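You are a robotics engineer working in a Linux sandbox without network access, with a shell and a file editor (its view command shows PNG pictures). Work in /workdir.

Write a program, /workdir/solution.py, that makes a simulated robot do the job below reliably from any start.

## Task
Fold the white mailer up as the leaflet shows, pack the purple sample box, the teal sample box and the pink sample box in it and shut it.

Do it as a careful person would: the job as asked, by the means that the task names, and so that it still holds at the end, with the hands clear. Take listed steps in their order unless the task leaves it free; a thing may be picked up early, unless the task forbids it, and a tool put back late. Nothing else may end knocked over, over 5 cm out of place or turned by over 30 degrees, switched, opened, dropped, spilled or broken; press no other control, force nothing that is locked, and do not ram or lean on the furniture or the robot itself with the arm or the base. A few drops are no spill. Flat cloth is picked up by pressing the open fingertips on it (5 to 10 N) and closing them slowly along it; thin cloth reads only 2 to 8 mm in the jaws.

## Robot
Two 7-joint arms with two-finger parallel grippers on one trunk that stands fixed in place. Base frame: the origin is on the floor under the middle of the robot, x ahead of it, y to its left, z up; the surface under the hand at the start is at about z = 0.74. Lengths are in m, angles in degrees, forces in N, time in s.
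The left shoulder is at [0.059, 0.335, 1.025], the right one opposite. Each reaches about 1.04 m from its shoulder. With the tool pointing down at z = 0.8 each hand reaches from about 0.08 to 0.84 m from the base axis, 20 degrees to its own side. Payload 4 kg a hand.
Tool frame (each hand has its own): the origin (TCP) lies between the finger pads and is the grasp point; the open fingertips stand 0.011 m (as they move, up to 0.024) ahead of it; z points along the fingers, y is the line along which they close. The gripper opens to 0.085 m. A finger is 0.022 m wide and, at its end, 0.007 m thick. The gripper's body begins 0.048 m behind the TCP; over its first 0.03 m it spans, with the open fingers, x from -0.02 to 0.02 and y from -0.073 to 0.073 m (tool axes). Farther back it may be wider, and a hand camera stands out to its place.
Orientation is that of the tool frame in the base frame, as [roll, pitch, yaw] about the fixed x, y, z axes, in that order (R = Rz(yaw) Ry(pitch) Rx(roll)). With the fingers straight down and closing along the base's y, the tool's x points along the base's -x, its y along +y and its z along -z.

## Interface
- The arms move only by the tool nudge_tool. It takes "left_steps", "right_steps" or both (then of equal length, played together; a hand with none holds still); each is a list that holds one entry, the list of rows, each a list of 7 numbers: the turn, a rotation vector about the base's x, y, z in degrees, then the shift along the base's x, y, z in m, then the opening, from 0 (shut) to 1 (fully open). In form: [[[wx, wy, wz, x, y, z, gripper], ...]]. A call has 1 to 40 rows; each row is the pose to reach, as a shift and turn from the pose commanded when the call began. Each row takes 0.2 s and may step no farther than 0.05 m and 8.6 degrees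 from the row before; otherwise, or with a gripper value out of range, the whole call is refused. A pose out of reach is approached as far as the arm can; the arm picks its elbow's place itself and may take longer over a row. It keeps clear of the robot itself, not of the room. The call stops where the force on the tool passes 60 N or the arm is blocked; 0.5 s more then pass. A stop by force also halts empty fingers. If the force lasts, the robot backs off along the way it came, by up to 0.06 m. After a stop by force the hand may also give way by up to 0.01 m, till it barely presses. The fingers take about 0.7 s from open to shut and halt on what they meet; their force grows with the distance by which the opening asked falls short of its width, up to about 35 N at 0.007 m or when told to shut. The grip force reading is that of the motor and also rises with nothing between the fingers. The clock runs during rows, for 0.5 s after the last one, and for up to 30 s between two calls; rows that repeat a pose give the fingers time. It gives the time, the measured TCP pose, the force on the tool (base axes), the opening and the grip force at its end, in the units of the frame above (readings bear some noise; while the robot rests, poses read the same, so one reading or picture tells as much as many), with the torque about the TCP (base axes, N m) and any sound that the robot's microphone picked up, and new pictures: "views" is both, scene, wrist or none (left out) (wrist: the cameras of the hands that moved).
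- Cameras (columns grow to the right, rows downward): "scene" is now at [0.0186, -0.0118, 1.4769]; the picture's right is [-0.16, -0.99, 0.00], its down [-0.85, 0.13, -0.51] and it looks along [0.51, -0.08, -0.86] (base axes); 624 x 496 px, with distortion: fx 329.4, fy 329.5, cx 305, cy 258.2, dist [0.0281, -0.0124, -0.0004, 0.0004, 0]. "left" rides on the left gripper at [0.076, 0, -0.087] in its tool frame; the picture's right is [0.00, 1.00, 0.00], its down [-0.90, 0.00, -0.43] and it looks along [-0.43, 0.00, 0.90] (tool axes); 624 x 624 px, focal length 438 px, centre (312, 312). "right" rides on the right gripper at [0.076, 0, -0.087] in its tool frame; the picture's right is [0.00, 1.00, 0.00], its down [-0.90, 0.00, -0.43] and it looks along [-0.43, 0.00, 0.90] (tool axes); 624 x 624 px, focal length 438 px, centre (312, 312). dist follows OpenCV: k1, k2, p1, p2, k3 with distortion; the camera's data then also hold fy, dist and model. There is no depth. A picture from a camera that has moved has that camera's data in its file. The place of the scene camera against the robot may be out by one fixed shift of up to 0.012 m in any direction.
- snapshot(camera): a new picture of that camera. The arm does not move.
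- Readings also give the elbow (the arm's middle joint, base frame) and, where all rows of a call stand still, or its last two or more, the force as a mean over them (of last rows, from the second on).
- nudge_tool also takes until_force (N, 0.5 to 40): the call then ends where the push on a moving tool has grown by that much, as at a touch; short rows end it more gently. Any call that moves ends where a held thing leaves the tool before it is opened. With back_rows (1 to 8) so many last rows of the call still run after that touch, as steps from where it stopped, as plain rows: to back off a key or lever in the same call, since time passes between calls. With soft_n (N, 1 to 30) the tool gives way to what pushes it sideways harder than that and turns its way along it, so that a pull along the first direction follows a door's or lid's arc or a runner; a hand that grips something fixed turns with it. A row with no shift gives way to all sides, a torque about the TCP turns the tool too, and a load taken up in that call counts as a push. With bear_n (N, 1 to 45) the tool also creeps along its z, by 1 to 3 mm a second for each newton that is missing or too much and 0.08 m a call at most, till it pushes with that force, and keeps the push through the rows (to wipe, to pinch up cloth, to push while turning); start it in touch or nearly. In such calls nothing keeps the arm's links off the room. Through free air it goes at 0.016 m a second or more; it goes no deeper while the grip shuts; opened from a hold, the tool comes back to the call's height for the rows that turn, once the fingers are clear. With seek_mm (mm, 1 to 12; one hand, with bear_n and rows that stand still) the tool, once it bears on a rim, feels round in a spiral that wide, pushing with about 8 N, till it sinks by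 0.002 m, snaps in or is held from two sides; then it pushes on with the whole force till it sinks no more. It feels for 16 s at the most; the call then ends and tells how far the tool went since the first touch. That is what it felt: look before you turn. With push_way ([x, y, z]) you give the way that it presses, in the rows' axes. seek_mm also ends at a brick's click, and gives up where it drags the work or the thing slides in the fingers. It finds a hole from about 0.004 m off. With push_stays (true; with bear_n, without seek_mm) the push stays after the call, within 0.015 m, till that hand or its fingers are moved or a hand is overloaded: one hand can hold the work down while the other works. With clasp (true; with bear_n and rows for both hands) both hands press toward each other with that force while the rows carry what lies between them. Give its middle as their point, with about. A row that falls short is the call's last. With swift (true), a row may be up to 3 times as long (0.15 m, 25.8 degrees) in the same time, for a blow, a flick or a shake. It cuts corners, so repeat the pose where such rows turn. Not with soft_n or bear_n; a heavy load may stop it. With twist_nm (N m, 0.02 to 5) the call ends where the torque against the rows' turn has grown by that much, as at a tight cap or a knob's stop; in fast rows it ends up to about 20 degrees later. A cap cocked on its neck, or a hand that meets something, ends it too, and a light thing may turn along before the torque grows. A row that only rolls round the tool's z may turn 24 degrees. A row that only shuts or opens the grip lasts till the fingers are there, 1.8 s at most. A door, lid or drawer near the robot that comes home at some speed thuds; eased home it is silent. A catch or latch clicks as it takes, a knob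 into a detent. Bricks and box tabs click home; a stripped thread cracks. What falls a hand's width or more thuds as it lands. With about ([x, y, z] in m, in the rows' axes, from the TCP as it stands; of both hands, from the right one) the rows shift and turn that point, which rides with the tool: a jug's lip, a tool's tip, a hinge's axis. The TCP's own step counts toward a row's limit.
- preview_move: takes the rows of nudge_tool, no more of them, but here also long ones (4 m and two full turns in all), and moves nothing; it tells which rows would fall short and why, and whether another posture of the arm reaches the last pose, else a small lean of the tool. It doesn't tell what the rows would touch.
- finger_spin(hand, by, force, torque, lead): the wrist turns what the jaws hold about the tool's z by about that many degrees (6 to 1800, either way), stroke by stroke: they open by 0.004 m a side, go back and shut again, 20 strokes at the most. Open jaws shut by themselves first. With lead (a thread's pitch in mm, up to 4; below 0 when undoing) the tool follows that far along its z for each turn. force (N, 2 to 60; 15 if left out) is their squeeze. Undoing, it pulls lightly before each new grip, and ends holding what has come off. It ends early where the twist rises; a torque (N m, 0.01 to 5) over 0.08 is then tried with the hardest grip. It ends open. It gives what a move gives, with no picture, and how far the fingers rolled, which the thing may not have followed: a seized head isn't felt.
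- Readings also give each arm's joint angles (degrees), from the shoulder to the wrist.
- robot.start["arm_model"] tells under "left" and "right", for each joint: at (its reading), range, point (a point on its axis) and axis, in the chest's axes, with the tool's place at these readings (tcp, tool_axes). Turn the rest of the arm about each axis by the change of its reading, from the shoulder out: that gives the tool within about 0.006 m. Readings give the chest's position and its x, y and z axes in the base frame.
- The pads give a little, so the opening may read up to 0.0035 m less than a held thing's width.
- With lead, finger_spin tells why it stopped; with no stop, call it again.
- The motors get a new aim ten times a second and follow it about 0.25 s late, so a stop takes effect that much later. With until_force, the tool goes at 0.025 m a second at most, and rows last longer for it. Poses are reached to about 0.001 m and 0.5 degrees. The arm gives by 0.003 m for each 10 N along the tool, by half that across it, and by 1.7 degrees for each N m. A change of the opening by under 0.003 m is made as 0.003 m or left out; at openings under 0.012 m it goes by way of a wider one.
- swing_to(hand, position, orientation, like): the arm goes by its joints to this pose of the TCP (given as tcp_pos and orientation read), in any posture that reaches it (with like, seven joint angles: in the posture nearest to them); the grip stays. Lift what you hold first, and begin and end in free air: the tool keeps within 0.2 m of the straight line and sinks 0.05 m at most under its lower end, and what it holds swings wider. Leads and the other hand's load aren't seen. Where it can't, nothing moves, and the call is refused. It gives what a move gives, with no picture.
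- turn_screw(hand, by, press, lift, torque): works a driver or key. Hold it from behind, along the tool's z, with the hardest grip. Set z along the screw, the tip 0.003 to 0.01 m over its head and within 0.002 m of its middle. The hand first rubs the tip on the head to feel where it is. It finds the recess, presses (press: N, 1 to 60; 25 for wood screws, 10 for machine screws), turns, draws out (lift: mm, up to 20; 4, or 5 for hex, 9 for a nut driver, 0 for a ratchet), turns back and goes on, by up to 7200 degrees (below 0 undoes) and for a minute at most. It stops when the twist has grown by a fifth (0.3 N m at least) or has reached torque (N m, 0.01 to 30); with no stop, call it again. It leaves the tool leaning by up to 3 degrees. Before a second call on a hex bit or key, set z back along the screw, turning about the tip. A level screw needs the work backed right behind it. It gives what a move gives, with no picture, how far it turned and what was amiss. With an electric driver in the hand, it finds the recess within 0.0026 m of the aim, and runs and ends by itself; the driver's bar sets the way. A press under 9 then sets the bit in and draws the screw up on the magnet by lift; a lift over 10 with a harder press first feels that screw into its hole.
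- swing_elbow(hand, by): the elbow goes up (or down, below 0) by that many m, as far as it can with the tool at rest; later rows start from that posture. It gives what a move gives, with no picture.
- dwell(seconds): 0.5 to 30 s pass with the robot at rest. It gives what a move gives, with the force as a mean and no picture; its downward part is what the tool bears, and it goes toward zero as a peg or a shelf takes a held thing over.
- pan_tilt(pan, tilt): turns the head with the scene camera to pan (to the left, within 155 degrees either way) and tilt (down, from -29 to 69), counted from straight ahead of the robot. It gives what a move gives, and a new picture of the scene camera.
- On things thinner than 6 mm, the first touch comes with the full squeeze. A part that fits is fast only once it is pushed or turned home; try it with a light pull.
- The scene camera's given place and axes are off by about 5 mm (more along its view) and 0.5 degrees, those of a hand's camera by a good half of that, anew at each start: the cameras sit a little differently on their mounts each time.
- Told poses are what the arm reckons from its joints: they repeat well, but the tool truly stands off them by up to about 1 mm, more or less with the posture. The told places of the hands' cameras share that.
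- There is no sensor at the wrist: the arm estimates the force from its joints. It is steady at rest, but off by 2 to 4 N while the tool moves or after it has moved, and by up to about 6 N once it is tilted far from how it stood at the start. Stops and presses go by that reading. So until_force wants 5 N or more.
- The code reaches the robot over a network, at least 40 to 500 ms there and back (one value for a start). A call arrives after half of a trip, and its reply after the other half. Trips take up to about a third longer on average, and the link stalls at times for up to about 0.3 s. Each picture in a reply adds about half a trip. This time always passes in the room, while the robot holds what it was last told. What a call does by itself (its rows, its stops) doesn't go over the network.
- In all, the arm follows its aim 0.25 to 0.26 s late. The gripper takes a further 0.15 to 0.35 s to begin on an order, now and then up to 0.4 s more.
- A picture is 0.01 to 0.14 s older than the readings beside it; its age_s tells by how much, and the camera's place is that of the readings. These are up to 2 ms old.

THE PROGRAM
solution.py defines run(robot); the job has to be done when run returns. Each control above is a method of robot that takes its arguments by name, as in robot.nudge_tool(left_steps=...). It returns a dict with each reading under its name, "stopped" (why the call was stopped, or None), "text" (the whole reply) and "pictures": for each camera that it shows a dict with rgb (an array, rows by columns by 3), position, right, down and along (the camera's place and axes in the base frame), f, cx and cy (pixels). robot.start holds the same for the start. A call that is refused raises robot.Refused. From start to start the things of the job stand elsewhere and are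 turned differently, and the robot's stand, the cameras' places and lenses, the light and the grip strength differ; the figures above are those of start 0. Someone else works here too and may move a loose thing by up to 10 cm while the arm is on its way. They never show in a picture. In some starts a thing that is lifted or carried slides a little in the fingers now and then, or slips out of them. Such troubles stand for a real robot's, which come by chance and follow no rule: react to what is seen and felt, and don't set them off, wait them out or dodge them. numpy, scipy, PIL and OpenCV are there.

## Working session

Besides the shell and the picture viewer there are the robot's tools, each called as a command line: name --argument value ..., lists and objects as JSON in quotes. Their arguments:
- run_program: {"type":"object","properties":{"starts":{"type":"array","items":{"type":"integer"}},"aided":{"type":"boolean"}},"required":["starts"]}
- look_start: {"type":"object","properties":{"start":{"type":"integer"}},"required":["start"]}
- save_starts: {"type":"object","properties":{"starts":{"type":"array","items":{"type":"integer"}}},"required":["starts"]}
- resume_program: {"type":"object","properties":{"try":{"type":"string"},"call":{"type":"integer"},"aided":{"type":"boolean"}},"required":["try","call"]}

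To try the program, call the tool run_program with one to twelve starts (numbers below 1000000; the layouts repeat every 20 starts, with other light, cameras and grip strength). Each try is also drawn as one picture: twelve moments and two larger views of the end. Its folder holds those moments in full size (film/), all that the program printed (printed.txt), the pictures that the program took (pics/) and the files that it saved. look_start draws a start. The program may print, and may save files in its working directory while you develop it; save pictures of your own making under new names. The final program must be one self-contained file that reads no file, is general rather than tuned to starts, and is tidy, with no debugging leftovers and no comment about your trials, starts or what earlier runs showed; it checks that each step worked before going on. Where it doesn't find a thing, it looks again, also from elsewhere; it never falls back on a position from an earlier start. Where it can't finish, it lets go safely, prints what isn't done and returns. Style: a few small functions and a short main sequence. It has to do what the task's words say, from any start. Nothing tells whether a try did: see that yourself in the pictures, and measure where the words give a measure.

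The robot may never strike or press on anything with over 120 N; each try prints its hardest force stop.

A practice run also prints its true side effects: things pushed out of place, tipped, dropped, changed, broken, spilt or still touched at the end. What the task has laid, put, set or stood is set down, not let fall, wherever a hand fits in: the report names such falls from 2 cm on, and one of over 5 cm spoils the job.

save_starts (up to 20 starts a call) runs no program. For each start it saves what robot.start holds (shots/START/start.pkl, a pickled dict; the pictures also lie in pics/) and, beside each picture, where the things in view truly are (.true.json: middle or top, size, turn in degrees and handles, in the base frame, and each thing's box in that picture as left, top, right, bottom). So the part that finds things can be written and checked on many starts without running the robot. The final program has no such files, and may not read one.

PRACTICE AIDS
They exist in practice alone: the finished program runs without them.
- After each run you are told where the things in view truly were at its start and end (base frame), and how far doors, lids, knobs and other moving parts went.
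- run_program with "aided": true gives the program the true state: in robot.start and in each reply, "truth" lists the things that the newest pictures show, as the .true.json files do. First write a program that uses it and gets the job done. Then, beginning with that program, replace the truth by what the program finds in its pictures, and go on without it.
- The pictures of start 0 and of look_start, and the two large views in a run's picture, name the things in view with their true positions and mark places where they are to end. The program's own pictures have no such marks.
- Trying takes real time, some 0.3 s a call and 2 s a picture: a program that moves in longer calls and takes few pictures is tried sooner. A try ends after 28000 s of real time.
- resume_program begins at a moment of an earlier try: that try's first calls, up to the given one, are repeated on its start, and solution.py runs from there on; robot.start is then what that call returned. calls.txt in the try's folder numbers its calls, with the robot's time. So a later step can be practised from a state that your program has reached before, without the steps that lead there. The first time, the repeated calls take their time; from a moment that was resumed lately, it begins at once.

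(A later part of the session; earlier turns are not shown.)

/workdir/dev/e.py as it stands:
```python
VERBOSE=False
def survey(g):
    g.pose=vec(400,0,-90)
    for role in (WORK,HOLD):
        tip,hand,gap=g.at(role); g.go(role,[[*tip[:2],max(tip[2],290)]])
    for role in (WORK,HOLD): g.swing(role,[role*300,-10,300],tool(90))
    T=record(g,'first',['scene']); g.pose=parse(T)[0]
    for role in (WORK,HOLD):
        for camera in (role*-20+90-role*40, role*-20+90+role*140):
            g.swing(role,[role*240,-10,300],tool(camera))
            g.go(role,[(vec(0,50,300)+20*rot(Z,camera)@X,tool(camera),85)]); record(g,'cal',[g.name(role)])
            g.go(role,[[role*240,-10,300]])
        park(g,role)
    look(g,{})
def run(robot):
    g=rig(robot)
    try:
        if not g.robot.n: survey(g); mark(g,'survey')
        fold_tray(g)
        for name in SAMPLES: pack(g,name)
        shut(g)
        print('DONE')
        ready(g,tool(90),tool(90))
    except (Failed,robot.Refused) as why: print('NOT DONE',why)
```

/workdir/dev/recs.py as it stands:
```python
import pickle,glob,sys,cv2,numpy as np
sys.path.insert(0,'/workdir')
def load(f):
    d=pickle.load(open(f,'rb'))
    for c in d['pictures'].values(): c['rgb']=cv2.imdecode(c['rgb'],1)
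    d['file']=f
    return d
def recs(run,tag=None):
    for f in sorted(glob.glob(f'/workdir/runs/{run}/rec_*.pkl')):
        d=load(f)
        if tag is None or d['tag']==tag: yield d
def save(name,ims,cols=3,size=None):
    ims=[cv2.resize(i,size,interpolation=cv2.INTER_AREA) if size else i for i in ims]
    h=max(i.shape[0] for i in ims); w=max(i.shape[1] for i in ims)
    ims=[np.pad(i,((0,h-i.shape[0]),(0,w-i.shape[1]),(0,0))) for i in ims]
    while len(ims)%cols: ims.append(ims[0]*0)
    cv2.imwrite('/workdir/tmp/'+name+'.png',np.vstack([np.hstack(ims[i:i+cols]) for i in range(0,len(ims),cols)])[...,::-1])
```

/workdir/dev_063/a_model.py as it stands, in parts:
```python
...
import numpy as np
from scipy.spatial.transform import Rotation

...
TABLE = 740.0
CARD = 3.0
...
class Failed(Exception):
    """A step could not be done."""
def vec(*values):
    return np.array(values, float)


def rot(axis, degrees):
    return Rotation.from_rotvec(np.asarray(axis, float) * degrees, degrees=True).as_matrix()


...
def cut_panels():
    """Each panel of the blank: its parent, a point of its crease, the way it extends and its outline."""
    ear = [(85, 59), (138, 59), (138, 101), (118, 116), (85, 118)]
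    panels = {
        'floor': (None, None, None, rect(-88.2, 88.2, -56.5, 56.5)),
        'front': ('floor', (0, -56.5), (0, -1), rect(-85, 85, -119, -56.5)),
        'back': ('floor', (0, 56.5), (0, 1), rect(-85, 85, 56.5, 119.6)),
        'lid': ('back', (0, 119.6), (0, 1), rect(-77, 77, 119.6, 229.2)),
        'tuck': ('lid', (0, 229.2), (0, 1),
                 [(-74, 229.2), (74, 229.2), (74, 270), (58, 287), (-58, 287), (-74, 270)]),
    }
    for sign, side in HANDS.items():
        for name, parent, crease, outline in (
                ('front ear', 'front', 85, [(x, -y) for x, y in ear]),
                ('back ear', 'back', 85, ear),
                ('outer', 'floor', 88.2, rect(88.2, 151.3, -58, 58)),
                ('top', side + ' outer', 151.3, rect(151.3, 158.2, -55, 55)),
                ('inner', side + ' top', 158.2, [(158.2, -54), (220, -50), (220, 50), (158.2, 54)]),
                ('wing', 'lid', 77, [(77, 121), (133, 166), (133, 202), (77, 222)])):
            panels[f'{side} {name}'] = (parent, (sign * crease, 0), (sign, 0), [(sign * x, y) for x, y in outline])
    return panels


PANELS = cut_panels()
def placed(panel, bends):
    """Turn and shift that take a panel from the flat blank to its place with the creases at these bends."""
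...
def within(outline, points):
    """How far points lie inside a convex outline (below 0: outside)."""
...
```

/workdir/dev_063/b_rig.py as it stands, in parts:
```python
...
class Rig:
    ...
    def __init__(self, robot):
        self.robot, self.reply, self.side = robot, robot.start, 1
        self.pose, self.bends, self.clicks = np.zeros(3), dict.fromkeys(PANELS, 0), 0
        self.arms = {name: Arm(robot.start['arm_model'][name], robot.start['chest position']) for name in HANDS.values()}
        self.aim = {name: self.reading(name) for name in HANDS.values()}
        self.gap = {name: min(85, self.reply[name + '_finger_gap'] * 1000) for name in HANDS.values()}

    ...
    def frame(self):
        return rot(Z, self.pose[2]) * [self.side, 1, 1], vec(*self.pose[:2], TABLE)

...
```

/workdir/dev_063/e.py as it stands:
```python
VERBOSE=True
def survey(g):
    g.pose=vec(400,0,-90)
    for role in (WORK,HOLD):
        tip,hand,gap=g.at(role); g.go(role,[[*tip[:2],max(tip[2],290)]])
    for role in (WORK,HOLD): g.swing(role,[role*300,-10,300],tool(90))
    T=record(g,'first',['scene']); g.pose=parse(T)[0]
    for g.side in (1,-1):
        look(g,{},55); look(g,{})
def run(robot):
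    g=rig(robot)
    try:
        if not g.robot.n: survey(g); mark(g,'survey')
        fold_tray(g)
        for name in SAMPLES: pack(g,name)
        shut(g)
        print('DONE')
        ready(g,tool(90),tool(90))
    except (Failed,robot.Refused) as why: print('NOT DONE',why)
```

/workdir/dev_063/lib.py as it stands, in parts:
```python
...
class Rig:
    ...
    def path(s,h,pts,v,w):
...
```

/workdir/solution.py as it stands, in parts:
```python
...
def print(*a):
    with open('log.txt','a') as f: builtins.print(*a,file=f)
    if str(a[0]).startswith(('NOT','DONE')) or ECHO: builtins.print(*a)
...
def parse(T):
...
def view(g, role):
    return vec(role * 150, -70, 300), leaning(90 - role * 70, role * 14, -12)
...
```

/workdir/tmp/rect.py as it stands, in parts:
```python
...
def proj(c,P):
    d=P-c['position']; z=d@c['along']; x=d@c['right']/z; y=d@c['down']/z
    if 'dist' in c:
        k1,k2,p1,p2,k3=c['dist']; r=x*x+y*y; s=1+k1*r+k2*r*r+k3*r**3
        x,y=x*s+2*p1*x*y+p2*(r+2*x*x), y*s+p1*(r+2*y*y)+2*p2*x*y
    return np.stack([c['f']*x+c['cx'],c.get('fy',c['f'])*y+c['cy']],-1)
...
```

View /workdir/tmp/a.png

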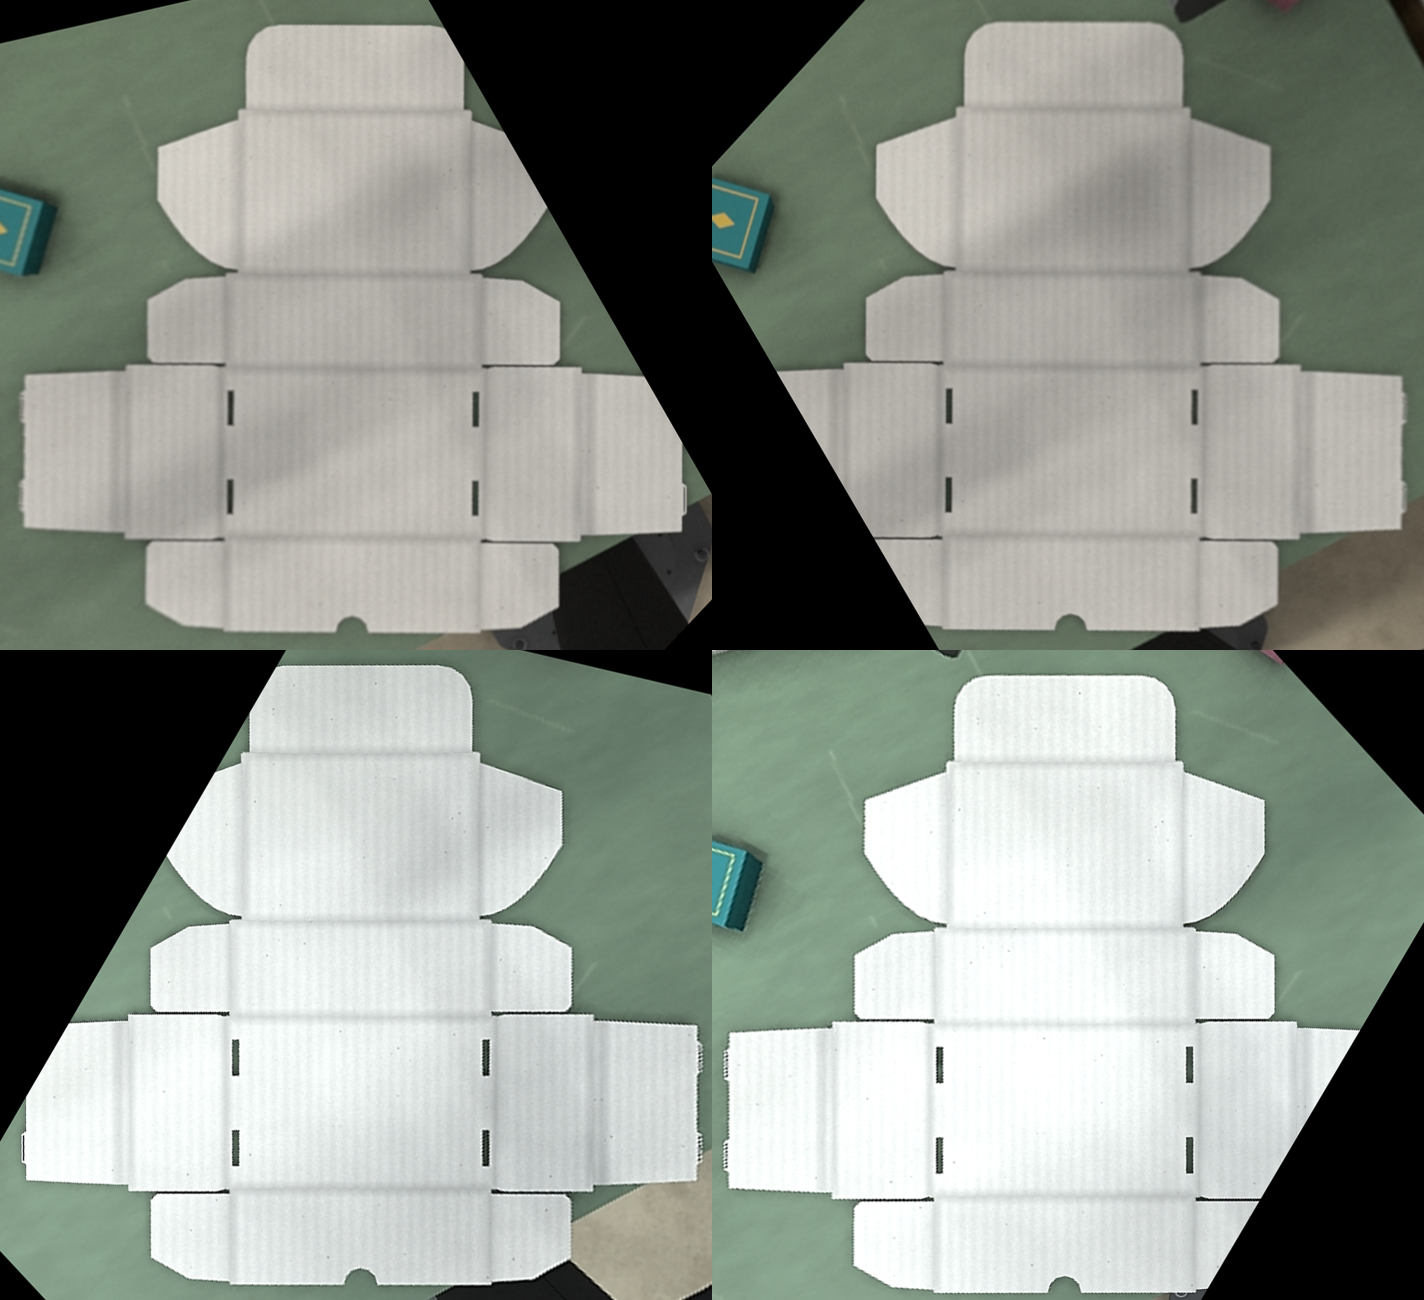

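```bash
cd /workdir; dev/py <<'EOF'
from recs import *
sys.path.insert(0,'/workdir/tmp')
from rect import proj
import solution as S, json
np.set_printoptions(precision=2,suppress=True,linewidth=200)
def ch(c): l=np.log(c+4.); return np.array([l[1]-(l[0]+l[2])/2,l[0]-l[2]])
def at(c,P,r=2):
    u,v=proj(c,P).astype(int)
    if not(r<u<c['rgb'].shape[1]-r and r<v<c['rgb'].shape[0]-r): return None
    return np.median(c['rgb'][v-r:v+r+1,u-r:u+r+1].reshape(-1,3),0)
for s in range(20):
    st=pickle.load(open(f'shots/{s}/start.pkl','rb')); T={t['name']:t for t in json.load(open(glob.glob(f'shots/{s}/pics/*scene.true.json')[0]))['things']}
    o=f'{s:2d}'
    for h in('left','right','scene'):
        c=st['pictures'][h]; im=cv2.GaussianBlur(c['rgb'].astype(np.float32),(0,0),1.5).reshape(-1,3); l=np.log(im+4); q=np.c_[l[:,1]-(l[:,0]+l[:,2])/2,l[:,0]-l[:,2]]
        ok=(im.min(1)>90)&(im.max(1)<250); m=np.zeros(2)
        for r in(.12,.1,.06,.05,.04): m=np.median(q[ok&(np.linalg.norm((q-m)*[1,.6],axis=1)<r)],0)
        gr=(q[:,0]-m[0]>.1)&(abs(q[:,1]-m[1])<.2)&(im[:,1]>40)
        o+=f" |{h[0]} w{m} tab{np.median(q[gr],0)-m} {np.median(im[gr,1]):.0f}"
    print(o)
EOF
```

```text
 0 |l w[0.03 0.14] tab[0.15 0.  ] 130 |r w[0.03 0.07] tab[ 0.15 -0.01] 117 |s w[0.   0.07] tab[0.15 0.03] 137
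 1 |l w[0.02 0.09] tab[ 0.14 -0.01] 95 |r w[0.01 0.08] tab[ 0.15 -0.  ] 87 |s w[0.   0.07] tab[0.16 0.03] 101
 2 |l w[-0.    0.06] tab[ 0.14 -0.01] 102 |r w[0. 0.] tab[ 0.14 -0.01] 100 |s w[-0.02 -0.01] tab[0.16 0.03] 99
 3 |l w[-0.   0.1] tab[ 0.14 -0.01] 110 |r w[0.04 0.08] tab[ 0.15 -0.  ] 84 |s w[0.02 0.06] tab[ 0.15 -0.01] 125
 4 |l w[0.01 0.19] tab[ 0.14 -0.  ] 108 |r w[0.01 0.13] tab[0.14 0.  ] 90 |s w[0.01 0.16] tab[0.15 0.  ] 102
 5 |l w[-0.02  0.03] tab[ 0.14 -0.01] 128 |r w[-0.    0.02] tab[ 0.14 -0.02] 99 |s w[-0.01  0.03] tab[0.16 0.04] 125
 6 |l w[0.04 0.09] tab[ 0.15 -0.  ] 119 |r w[0.04 0.1 ] tab[ 0.15 -0.01] 112 |s w[0.04 0.12] tab[0.15 0.  ] 115
 7 |l w[0.03 0.02] tab[ 0.15 -0.01] 133 |r w[ 0.02 -0.  ] tab[ 0.15 -0.01] 112 |s w[0.03 0.06] tab[ 0.15 -0.01] 116
 8 |l w[0.01 0.09] tab[ 0.14 -0.01] 152 |r w[-0.    0.13] tab[ 0.15 -0.01] 111 |s w[-0.    0.05] tab[0.15 0.03] 124
 9 |l w[0.01 0.12] tab[ 0.14 -0.01] 101 |r w[0.01 0.1 ] tab[ 0.15 -0.02] 95 |s w[0.01 0.04] tab[0.16 0.03] 107
10 |l w[0.03 0.02] tab[ 0.14 -0.01] 98 |r w[0.02 0.07] tab[ 0.15 -0.  ] 80 |s w[0.01 0.02] tab[ 0.15 -0.01] 101
11 |l w[0.01 0.07] tab[ 0.14 -0.01] 122 |r w[0.02 0.1 ] tab[ 0.15 -0.  ] 116 |s w[ 0.01 -0.02] tab[0.16 0.04] 127
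12 |l w[0.02 0.07] tab[ 0.14 -0.01] 136 |r w[0.01 0.13] tab[ 0.14 -0.01] 138 |s w[0.01 0.02] tab[0.15 0.03] 150
13 |l w[0.   0.06] tab[ 0.14 -0.  ] 138 |r w[0.   0.07] tab[ 0.14 -0.01] 108 |s w[-0.01  0.03] tab[0.16 0.04] 136
14 |l w[0.03 0.13] tab[ 0.14 -0.  ] 101 |r w[0.03 0.14] tab[ 0.14 -0.  ] 102 |s w[0.02 0.13] tab[0.16 0.04] 110
15 |l w[0.   0.07] tab[ 0.14 -0.01] 93 |r w[0.   0.01] tab[ 0.14 -0.01] 84 |s w[-0.02  0.01] tab[0.16 0.03] 111
16 |l w[-0.02 -0.05] tab[ 0.14 -0.05] 102 |r w[-0.01 -0.02] tab[ 0.14 -0.03] 92 |s w[ 0.01 -0.14] tab[0.16 0.02] 97
17 |l w[0.02 0.06] tab[ 0.14 -0.01] 111 |r w[0.01 0.05] tab[ 0.14 -0.02] 97 |s w[-0.01  0.04] tab[0.16 0.03] 101
18 |l w[0.01 0.07] tab[ 0.14 -0.01] 106 |r w[ 0.02 -0.01] tab[ 0.14 -0.01] 104 |s w[-0.    0.01] tab[0.16 0.03] 107
19 |l w[0.02 0.05] tab[ 0.14 -0.01] 144 |r w[ 0.04 -0.  ] tab[ 0.15 -0.01] 127 |s w[0.01 0.05] tab[0.16 0.04] 138
```

```bash
cd /workdir; dev/py <<'EOF'
from recs import *
def maps(rgb):
    im=cv2.GaussianBlur(rgb.astype(np.float32),(0,0),.8); l=np.log(im+4)
    g=l[...,1]-(l[...,0]+l[...,2])/2; b=l[...,0]-l[...,2]
    t=(g>.1)&(abs(b)<.3)&(im[...,1]>40); dg,db=np.median(g[t])-.145,np.median(b[t])+.01
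    im=(im+4)*np.exp([-db/2,-dg,db/2]).astype(np.float32); im/=np.median(im[...,1][t])
    R,G,B=im.transpose(2,0,1)
    W=im.min(2)-2*np.ptp(im,axis=2)
    return im,W,g-dg,b-db
ims=[]
for run,i,h in(('065_start33',7,'right'),('065_start33',9,'left'),('065_start21',19,'right')):
    d=list(recs(run,'look'))[i]; rgb=d['pictures'][h]['rgb']; im,W,g,b=maps(rgb)
    gray=lambda x:np.uint8(np.clip(x,0,1)*255)[...,None].repeat(3,2)
    ims+=[rgb,gray((W+.3)/2),gray((b+.1)/.7)]
save('a',ims)
EOF
```

```text
(no output)
```

View /workdir/tmp/a.png

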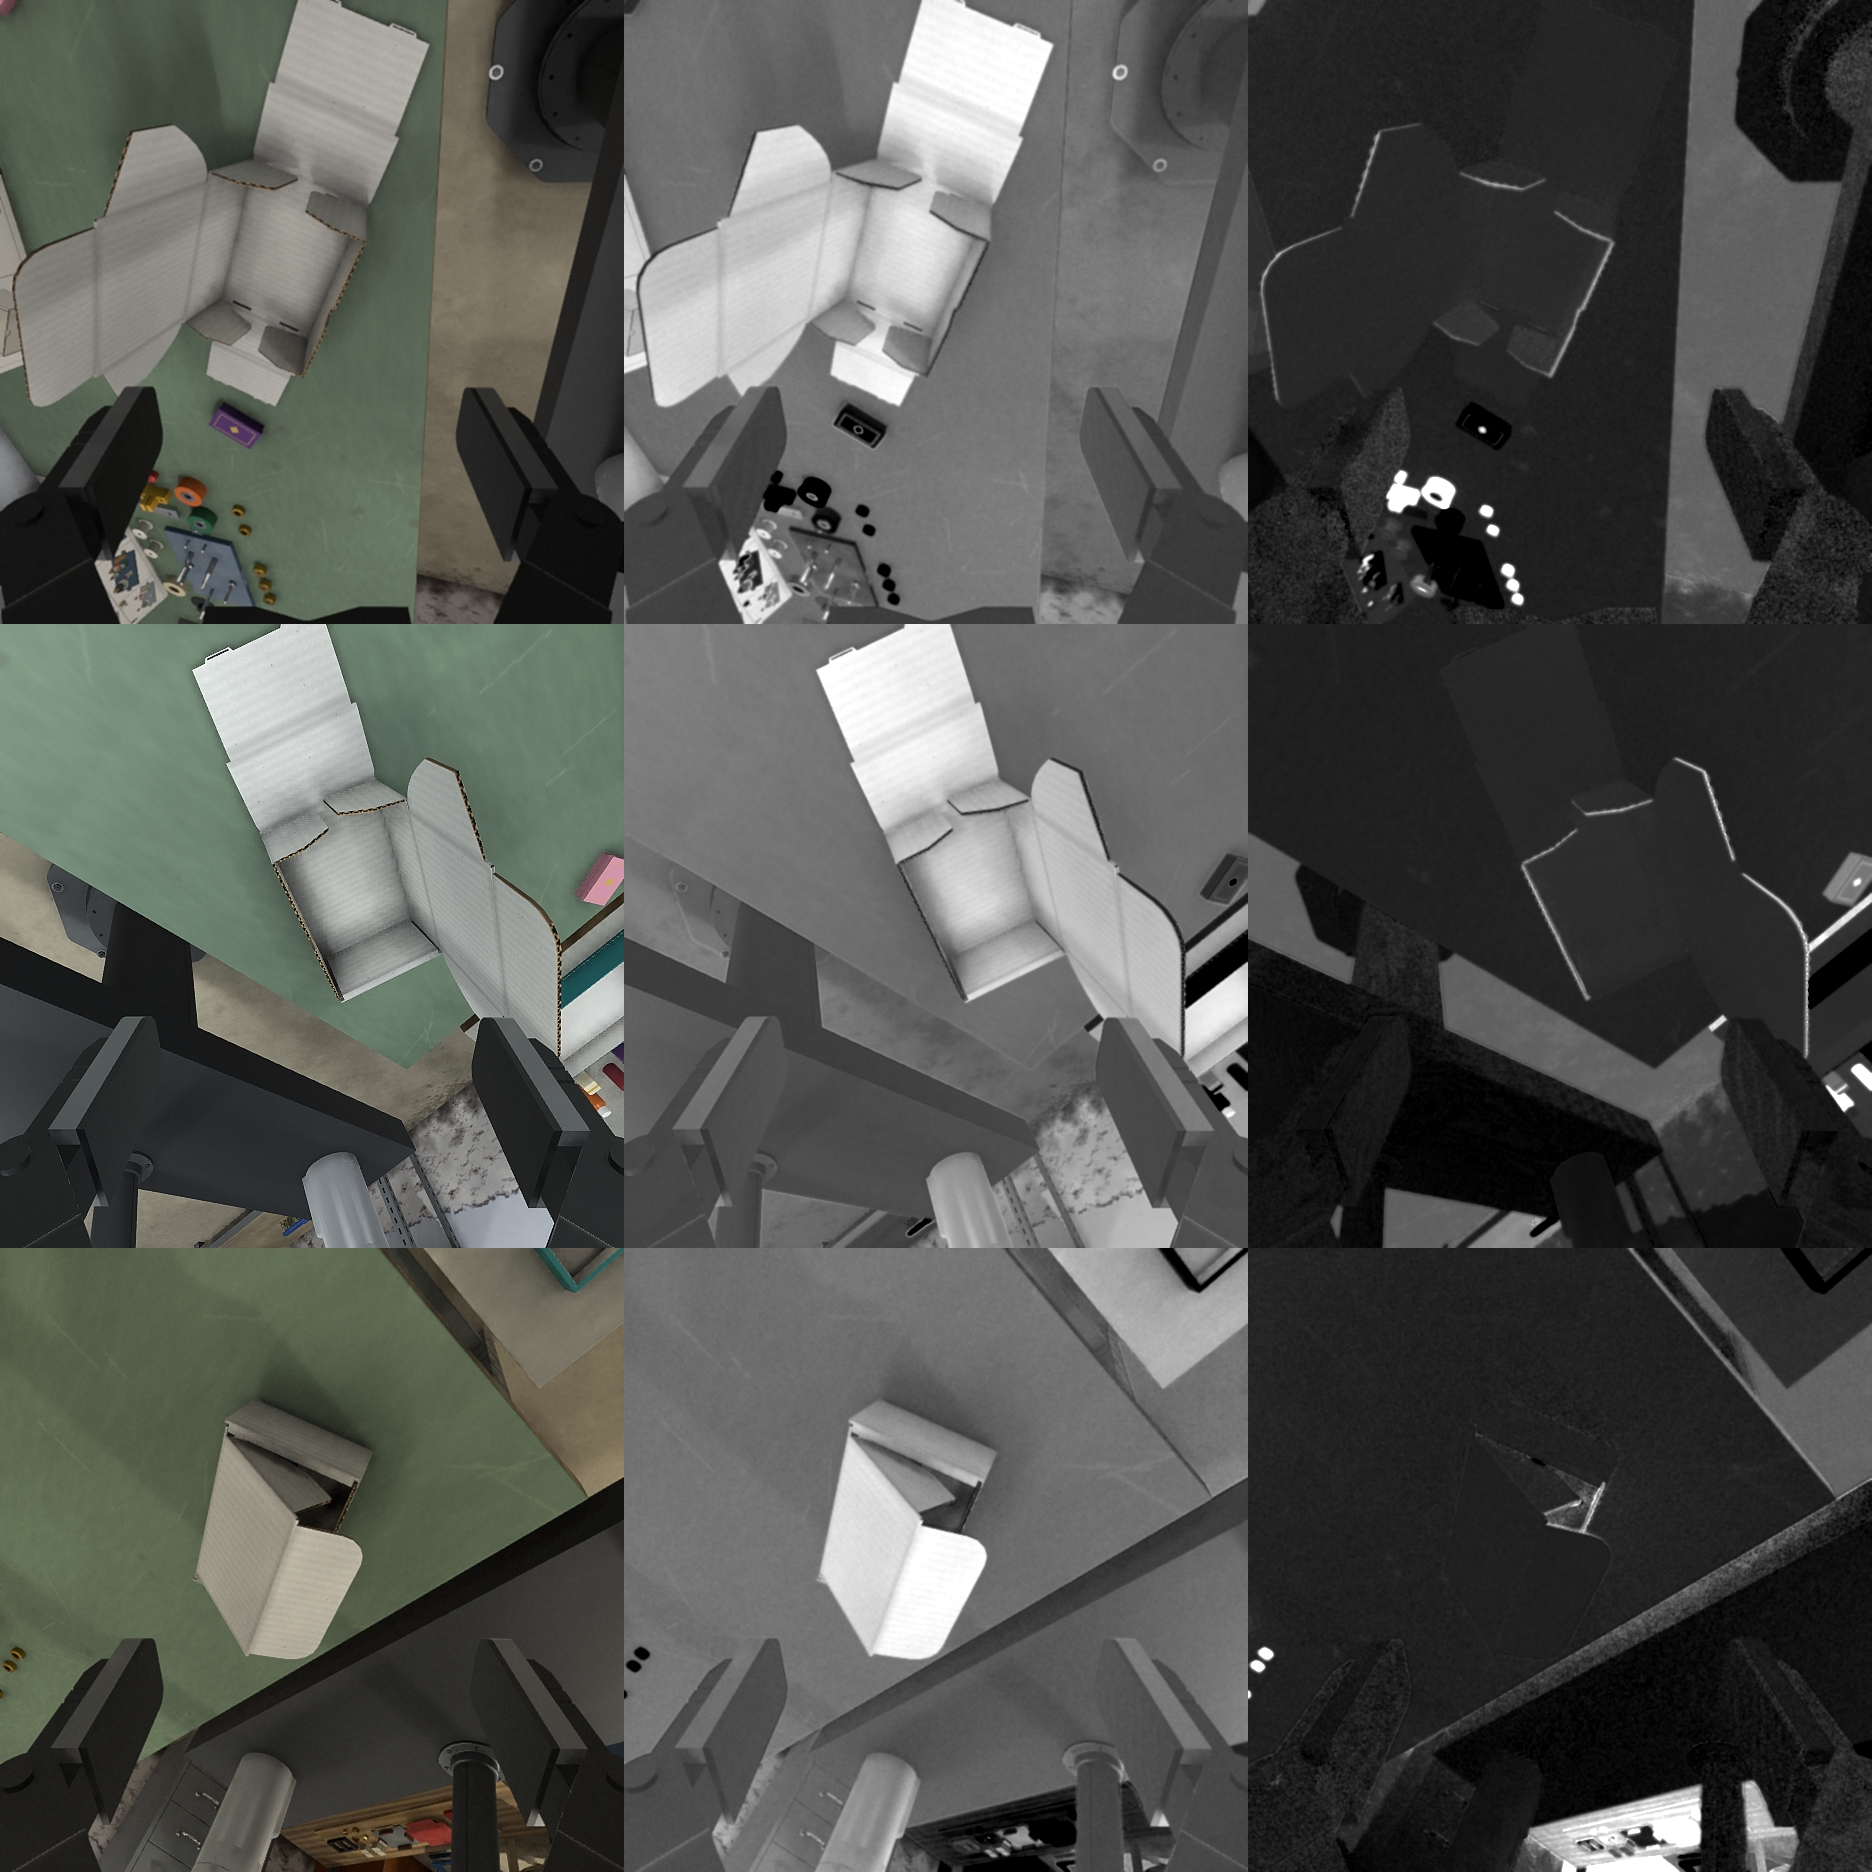

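```bash
cd /workdir; python3 - <<'EOF'
s=open('dev/a_model.py').read()
s=s.replace("from scipy.spatial.transform import Rotation","from scipy.ndimage import gaussian_filter1d, map_coordinates\nfrom scipy.optimize import least_squares\nfrom scipy.spatial.transform import Rotation")
s=s.replace("ear = [(85, 59), (138, 59), (138, 101), (118, 116), (85, 118)]","ear = [(85, 59), (134, 59), (137, 62), (137, 101), (112, 115), (85, 118)]")
s=s.replace("[(-74, 229.2), (74, 229.2), (74, 270), (58, 287), (-58, 287), (-74, 270)]),","flap + [(-x, y) for x, y in flap[::-1]]),")
s=s.replace("""        'tuck': ('lid', (0, 229.2), (0, 1),
                 flap""","""        'tuck': ('lid', (0, 229.2), (0, 1), flap""")
s=s.replace("    panels = {\n","    wing = [(77, 121), (90, 123.5), (102, 131), (119, 148), (133, 169), (133, 203), (77, 223)]\n    flap = [(74, 229.2), (74, 268), (71.5, 278), (64, 285), (54, 287.5)]\n    panels = {\n",1)
s=s.replace("[(77, 121), (133, 166), (133, 202), (77, 222)])):","wing)):")
s=s.replace("(220, -50), (220, 50)","(219.5, -51), (219.5, 51)")
open('dev/a_model.py','w').write(s)
EOF
cat > dev/v_sight.py <<'EOF'


# ---------------------------------------------------------------- seeing the mailer

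TABLE_TINT = (0.145, -0.01)  # how much greener and browner than white card the table is


class Picture:
    """A camera's picture as maps of what each pixel looks like, NaN where the fingers hide the view."""

    def __init__(self, data, mount, open_fingers=False):
        self.data, self.mount = data, mount
        self.eye = np.array(data['position']) * 1000
        self.axes = np.array([data['right'], data['down'], data['along']])
        rgb = cv2.GaussianBlur(np.float32(data['rgb']), (0, 0), 0.8) + 4
        tint = np.log(rgb) @ np.float32([[-0.5, 1], [1, 0], [-0.5, -1]])
        table = (tint[..., 0] > 0.1) & (abs(tint[..., 1]) < 0.3) & (rgb[..., 1] > 40)
        if not table.any():
            raise Failed('the table is not in view')
        green, brown = np.median(tint[table], 0) - TABLE_TINT
        rgb = rgb * np.exp([-brown / 2, -green, brown / 2]) / np.median(rgb[table][:, 1])
        if open_fingers:
            rows, columns = np.indices(table.shape)
            rgb[(rows > 370) & (abs(columns - data['cx']) > np.interp(rows, [440, 560], [130, 190])) | (rows > 590)] = np.nan
        self.light = rgb[..., 1]
        self.green, self.brown = tint[..., 0] - green + 0 * self.light, tint[..., 1] - brown + 0 * self.light
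        self.white = rgb.min(2) - 2 * np.ptp(rgb, axis=2)

    def local(self, points, mount=None):
        """Points of the base frame in the camera's axes, corrected for how the camera sits on its mount."""
        mount = self.mount if mount is None else mount
        return ((points - self.eye) @ self.axes.T - mount[:3]) @ rot(mount[3:], 1)

    def pixels(self, points):
        points, lens = self.local(points), self.data
        flat = points[..., :2] / np.maximum(points[..., 2:], 1)
        square = np.minimum(np.sum(flat ** 2, -1, keepdims=True), 2)
        k1, k2 = lens.get('dist', (0, 0))[:2]
        return flat * (1 + square * (k1 + k2 * square)) * (lens['f'], lens.get('fy', lens['f'])) + (lens['cx'] - 0.5, lens['cy'] - 0.5)

    def read(self, points, *layers):
        where = np.moveaxis(self.pixels(points), -1, 0)[::-1]
        return [map_coordinates(layer, where, order=1, cval=np.nan) for layer in layers]


def edge_points():
    """Points along the panels' outlines: panel number, place, outward way and whether the card is cut there."""
    points = []
    for number, (*_, outline) in enumerate(PANELS.values()):
        corners = np.array(outline, float)
        for start, way in zip(corners, np.roll(corners, -1, 0) - corners):
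            count = max(1, int(np.linalg.norm(way) / 6))
            out = vec(way[1], -way[0]) / np.linalg.norm(way)
            out *= np.sign(out @ (start - corners.mean(0)))
            for spot in start + way * (np.arange(count)[:, None] + 0.5) / count:
                notch, tab = np.hypot(*(spot - (0, -119))) < 13, abs(spot[0]) > 219 and 17 < abs(spot[1]) < 43
                if not notch and not tab:
                    cut = all(within(other[3], spot + 0.3 * out) < 0 for other in PANELS.values())
                    points.append((number, (*spot, CARD / 2), (*out, 0), cut))
    return [np.array(column) for column in zip(*points)]


EDGE_PANEL, EDGE_SPOT, EDGE_OUT, EDGE_CUT = edge_points()


def frames(pose, bends):
    """Turns and shifts that take each panel from the flat blank into the base frame."""
    turn = rot(Z, pose[2])
    turns, shifts = zip(*(placed(panel, bends) for panel in PANELS))
    return turn @ np.array(turns), np.array(shifts) @ turn.T + vec(*pose[:2], TABLE)


def carried(turns, panels, vectors):
    return np.einsum('nij,nj->ni', turns[panels], vectors)


def first_hit(turns, shifts, eye, points):
    """The share of the way from the eye to each point at which the line of sight first meets the card."""
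    first = np.full(len(points), np.inf)
    for (*_, outline), turn, shift in zip(PANELS.values(), turns, shifts):
        start, way = (eye - shift) @ turn, (points - eye) @ turn
        share = (CARD / 2 - start[2]) / (way[:, 2] + 1e-9)
        first = np.where((within(outline, start + share[:, None] * way) > 0) & (share > 0), np.minimum(first, share), first)
    return first


def lines_in_view(picture, turns, shifts):
    """What the camera should see of the mailer: brown strips where it is cut, and the rims of its white faces.

    Each of the two comes as panel numbers, spots of the flat blank, places and the ways across the line.
    """
    place = carried(turns, EDGE_PANEL, EDGE_SPOT) + shifts[EDGE_PANEL]
    out, face = carried(turns, EDGE_PANEL, EDGE_OUT), turns[EDGE_PANEL, :, 2]
    sight = place - picture.eye
    across = np.cross(np.cross(out, face), sight)
    across *= (np.sign(np.sum(across * out, 1)) / np.linalg.norm(across, axis=1))[:, None]
    nearest, beside = first_hit(turns, shifts, picture.eye, np.vstack([place, place + 4 * across])).reshape(2, -1)
    seen, slant = nearest > 0.992, np.sum(across * face, 1)
    strip = EDGE_CUT & (np.sum(out * sight, 1) < 0)
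    rim = np.where(EDGE_CUT[:, None], -np.sign(np.sum(face * sight, 1))[:, None] * face, across) * CARD / 2
    strips = seen & strip & (abs(slant) > 0.4)
    rims = seen & np.isinf(beside) & (abs(slant) < np.where(strip, 0.6, 0.97))
    spot = EDGE_SPOT + carried(turns.transpose(0, 2, 1), EDGE_PANEL, rim)
    return ((EDGE_PANEL[strips], EDGE_SPOT[strips], place[strips], across[strips]),
            (EDGE_PANEL[rims], spot[rims], (place + rim)[rims], across[rims]))


def support(picture, strips, rims, slack, move=lambda points: points):
    """How well the picture bears out each point of these lines, from 1 (shown) down to -1 (bare table there)."""
    ways = np.array([-1, -0.3, 0, 0.3, 1])[:, None, None] * (slack + 2)
    brown, = picture.read(move(strips[2] + ways * strips[3]), picture.brown)
    ridge = brown[..., 1:4, :].max(-2) - brown[..., [0, 4], :].mean(-2)
    white, green = picture.read(move(rims[2] + np.array([-1, 1])[:, None, None] * slack * rims[3]), picture.white, picture.green)
    step = np.clip((white[..., 0, :] - white[..., 1, :]) / 0.3, 0, 1) - np.clip(green[..., 0, :] / 0.05 - 1.2, 0, 1)
    return np.concatenate([np.clip(ridge / 0.2, 0, 1), step], -1)


def supports(pictures, pose, bends):
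    turns, shifts = frames(pose, bends)
    values = np.concatenate([support(picture, *lines_in_view(picture, turns, shifts), 2.5) for picture in pictures])
    return values[~np.isnan(values)]


def search_pose(pictures, pose, bends, reach, swing, step):
    """The best pose on a grid round this one."""
    slides = np.mgrid[-reach:reach + 1:step, -reach:reach + 1:step, :1].reshape(3, -1).T
    origin, yaws = vec(*pose[:2], 0), np.arange(-swing, swing + 0.1, step / 2.5)
    scores = np.zeros((len(yaws), len(slides)))
    for picture in pictures:
        lines = [[column[::int(step) // 2] for column in line] for line in lines_in_view(picture, *frames(pose, bends))]
        for score, yaw in zip(scores, yaws):
            def move(points):
                return (points - origin) @ rot(Z, yaw).T + origin + slides[:, None, None]
            score += np.nansum(support(picture, *lines, 0.9 * step, move), -1)
    row, column = np.unravel_index(scores.argmax(), scores.shape)
    return pose + vec(*slides[column, :2], yaws[row])


def search_bend(pictures, pose, bends, panel):
    """The bend of one crease that the pictures bear out best; in doubt it stays as it is."""
    def score(bend):
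        return np.sum(supports(pictures, pose, {**bends, panel: bend}) - 0.4) - abs(bend - bends[panel]) / 25
    step = 1.5 if panel in ('back', 'lid') else 3
    return max(np.arange(bends[panel] % step - step, 125, step), key=score)


def matches(picture, lines, reach):
    """Find the lines in the picture. Each match is a spot of the card and a plane through the camera that it lies in."""
    offsets = np.arange(-reach - 4, reach + 4.1, 0.5)
    for (panels, spots, places, across), layer, order, least in zip(lines, (picture.brown, picture.white), (2, 1), (0.004, 0.02)):
        along = np.cross(across, places - picture.eye)
        along *= 2 / np.linalg.norm(along, axis=1)[:, None]
        probes = places + offsets[:, None, None] * across + np.arange(-1, 2)[:, None, None, None] * along
        response = -gaussian_filter1d(picture.read(probes, layer)[0].mean(0), order + 1, 0, order)
        best = np.argmax(np.nan_to_num(response * np.exp(-(offsets[:, None] / reach) ** 2 / 2))[8:-8], 0) + 8
        before, peak, after = (response[best + shift, np.arange(len(best))] for shift in (-1, 0, 1))
        found = (peak > least) & (before + after < 2 * peak)
        shift = offsets[best] + np.clip(0.25 * (before - after) / (before + after - 2 * peak - 1e-9), -1, 1)
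        target = (places + shift[:, None] * across)[found]
        normals = np.cross(picture.local(target), picture.local(target + along[found]))
        yield panels[found], spots[found], normals / np.linalg.norm(normals, axis=1)[:, None]


def refine(pictures, pose, bends, mounts=(), reaches=(6, 4, 3, 2, 2)):
    """Fit the pose and the bends to the pictures, or with mounts given, the pose and those cameras' mounts."""
    free = [] if mounts else list(PANELS)[1:]
    values = prior = np.r_[pose, [bends[panel] for panel in free], np.ravel(mounts)]
    weights = np.r_[np.zeros(3), np.full(len(free), 0.3), np.tile([0.5, 0.5, 0.5, 5, 5, 5], len(mounts))]
    def state(values):
        for mount, value in zip(mounts, values[3:].reshape(-1, 6) if mounts else ()):
            mount[:] = value
        return values[:3], {**bends, **dict(zip(free, values[3:]))}
    def misfits(values):
        turns, shifts = frames(*state(values))
        return np.concatenate([weights * (values - prior)] + [
            np.sum(picture.local(carried(turns, panels, spots) + shifts[panels]) * normals, 1)
            for picture, panels, spots, normals in found])
    for reach in reaches:
        found = [(picture, *match) for picture in pictures
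                 for match in matches(picture, lines_in_view(picture, *frames(*state(values))), reach)]
        values = least_squares(misfits, values, loss='soft_l1', f_scale=reach / 4, x_scale='jac', max_nfev=4).x
    return state(values)


def track(pictures, pose, bends, changed, reach):
    """The mailer's pose and bends, and how well the pictures bear them out."""
    pose, bends = search_pose(pictures, pose, bends, reach, 8 + reach / 10, 4 + reach / 40), dict(bends)
    for _ in range(2):
        for panel in PANELS:
            if panel in changed:
                bends[panel] = search_bend(pictures, pose, bends, panel)
        pose, bends = refine(pictures, pose, bends)
    return pose, bends, np.mean(np.r_[0, supports(pictures, pose, bends)])
EOF
sed -i 's#dev/b_rig.py dev/c_steps.py#dev/b_rig.py dev/v_sight.py dev/c_steps.py#' dev/mk; dev/mk dev/e.py
cat > dev/vis.py <<'EOF'
from recs import *
import time, solution as S
from solution import *
from builtins import print
np.set_printoptions(precision=1,suppress=True,linewidth=200)
FLAT=dict.fromkeys(PANELS,0)
def draw(p,pose,bends,z=1.5,crop=None):
    im=cv2.resize(p.data['rgb'],None,fx=z,fy=z,interpolation=cv2.INTER_CUBIC)
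    for l,c in zip(lines_in_view(p,*frames(pose,bends)),((0,255,255),(255,0,0))):
        for u in (p.pixels(l[2])+.5)*z-.5: cv2.circle(im,tuple(np.int32(u*16)),16,c,-1,cv2.LINE_AA,4)
    return im[:int(480*z)]
def calib(run,verbose=True):
    R=list(recs(run)); M={h:np.zeros(6) for h in('left','right','scene')}
    C=[d for d in R if d['tag']=='cal']+[d for d in R if d['tag']=='look'][:1 if any(d['tag']=='cal' for d in R) else 4]
    P=[Picture(c,M[h],True) for d in C for h,c in d['pictures'].items() if h!='scene']
    true=parse(C[-1]['truth'])[0]; t=time.time()
    pose=search_pose(P,true+[9,-7,2],FLAT,24,6,6)
    pose,_=refine(P,pose,FLAT,[M['left'],M['right']],(10,8,6,4,3,2,2))
    if verbose: print(run,'err',pose-true,'L',M['left'][:3],M['left'][3:]*10,'R',M['right'][:3],M['right'][3:]*10,f'{supports(P,pose,FLAT).mean():.2f} {time.time()-t:.1f}s')
    return R,M,P,pose
EOF
dev/py <<'EOF'
from vis import *
print(len(EDGE_CUT),EDGE_CUT.sum())
for run in('065_start21','065_start33','065_start39','063_start0','063_start2','063_start5','063_start11','060_start18'):
    R,M,P,pose=calib(run)
    if run=='065_start33': save('a',[draw(p,pose,FLAT) for p in P[1:5]],2)
EOF
```

```text
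884 310
065_start21 err [-0.1  1.   0.7] L [-2.6 -3.2  3.7] [ 5.1  6.7 -5.5] R [-1.8 -1.9  2.5] [-0.2  0.8 -6. ] 0.97 1.1s
065_start33 err [-1.1 -0.5  0.6] L [-4.5 -0.4  4.3] [ 2.   2.8 -4. ] R [ 1.  -2.4 -4.8] [-1.3  1.5 -8.6] 0.95 1.1s
065_start39 err [ 0.5 -0.4  0.2] L [-1.4 -2.5 -4. ] [ 1.7  2.1 -2.3] R [-3.1  1.3 -0.7] [ 0.2  1.4 -3.1] 0.97 1.1s
063_start0 err [-0.6  0.8  2. ] L [0.5 2.1 9.8] [  0.8   9.1 -18. ] R [-4.5 -1.1 -0.4] [  1.6  13.8 -19.4] 1.00 1.0s
063_start2 err [ 0.3  0.5 -0.1] L [-0.6  3.4  1.1] [ 1.8 -1.1 -1.4] R [-2.5  3.9  5.3] [ 2.6 -2.   3.4] 1.00 1.0s
063_start5 err [ 0.5 -0.  -1.9] L [3.7 1.4 0.3] [ -1.3 -13.7  17.5] R [-0.3 -2.8 -1.7] [ 0.7 -0.9 19.8] 1.00 0.9s
063_start11 err [ 0.  -0.6  0.4] L [ 1.  -2.7  2.6] [ 0.6 -1.6 -2.9] R [-0.8  0.5  5.6] [ 0.7  4.3 -4.9] 1.00 0.9s
060_start18 err [0.1 0.8 0.9] L [-1.8  2.6 -1.8] [ 0.3 -1.2 -8.1] R [-0.6 -0.  -0.1] [ -1.5   6.  -13.8] 1.00 1.0s
```

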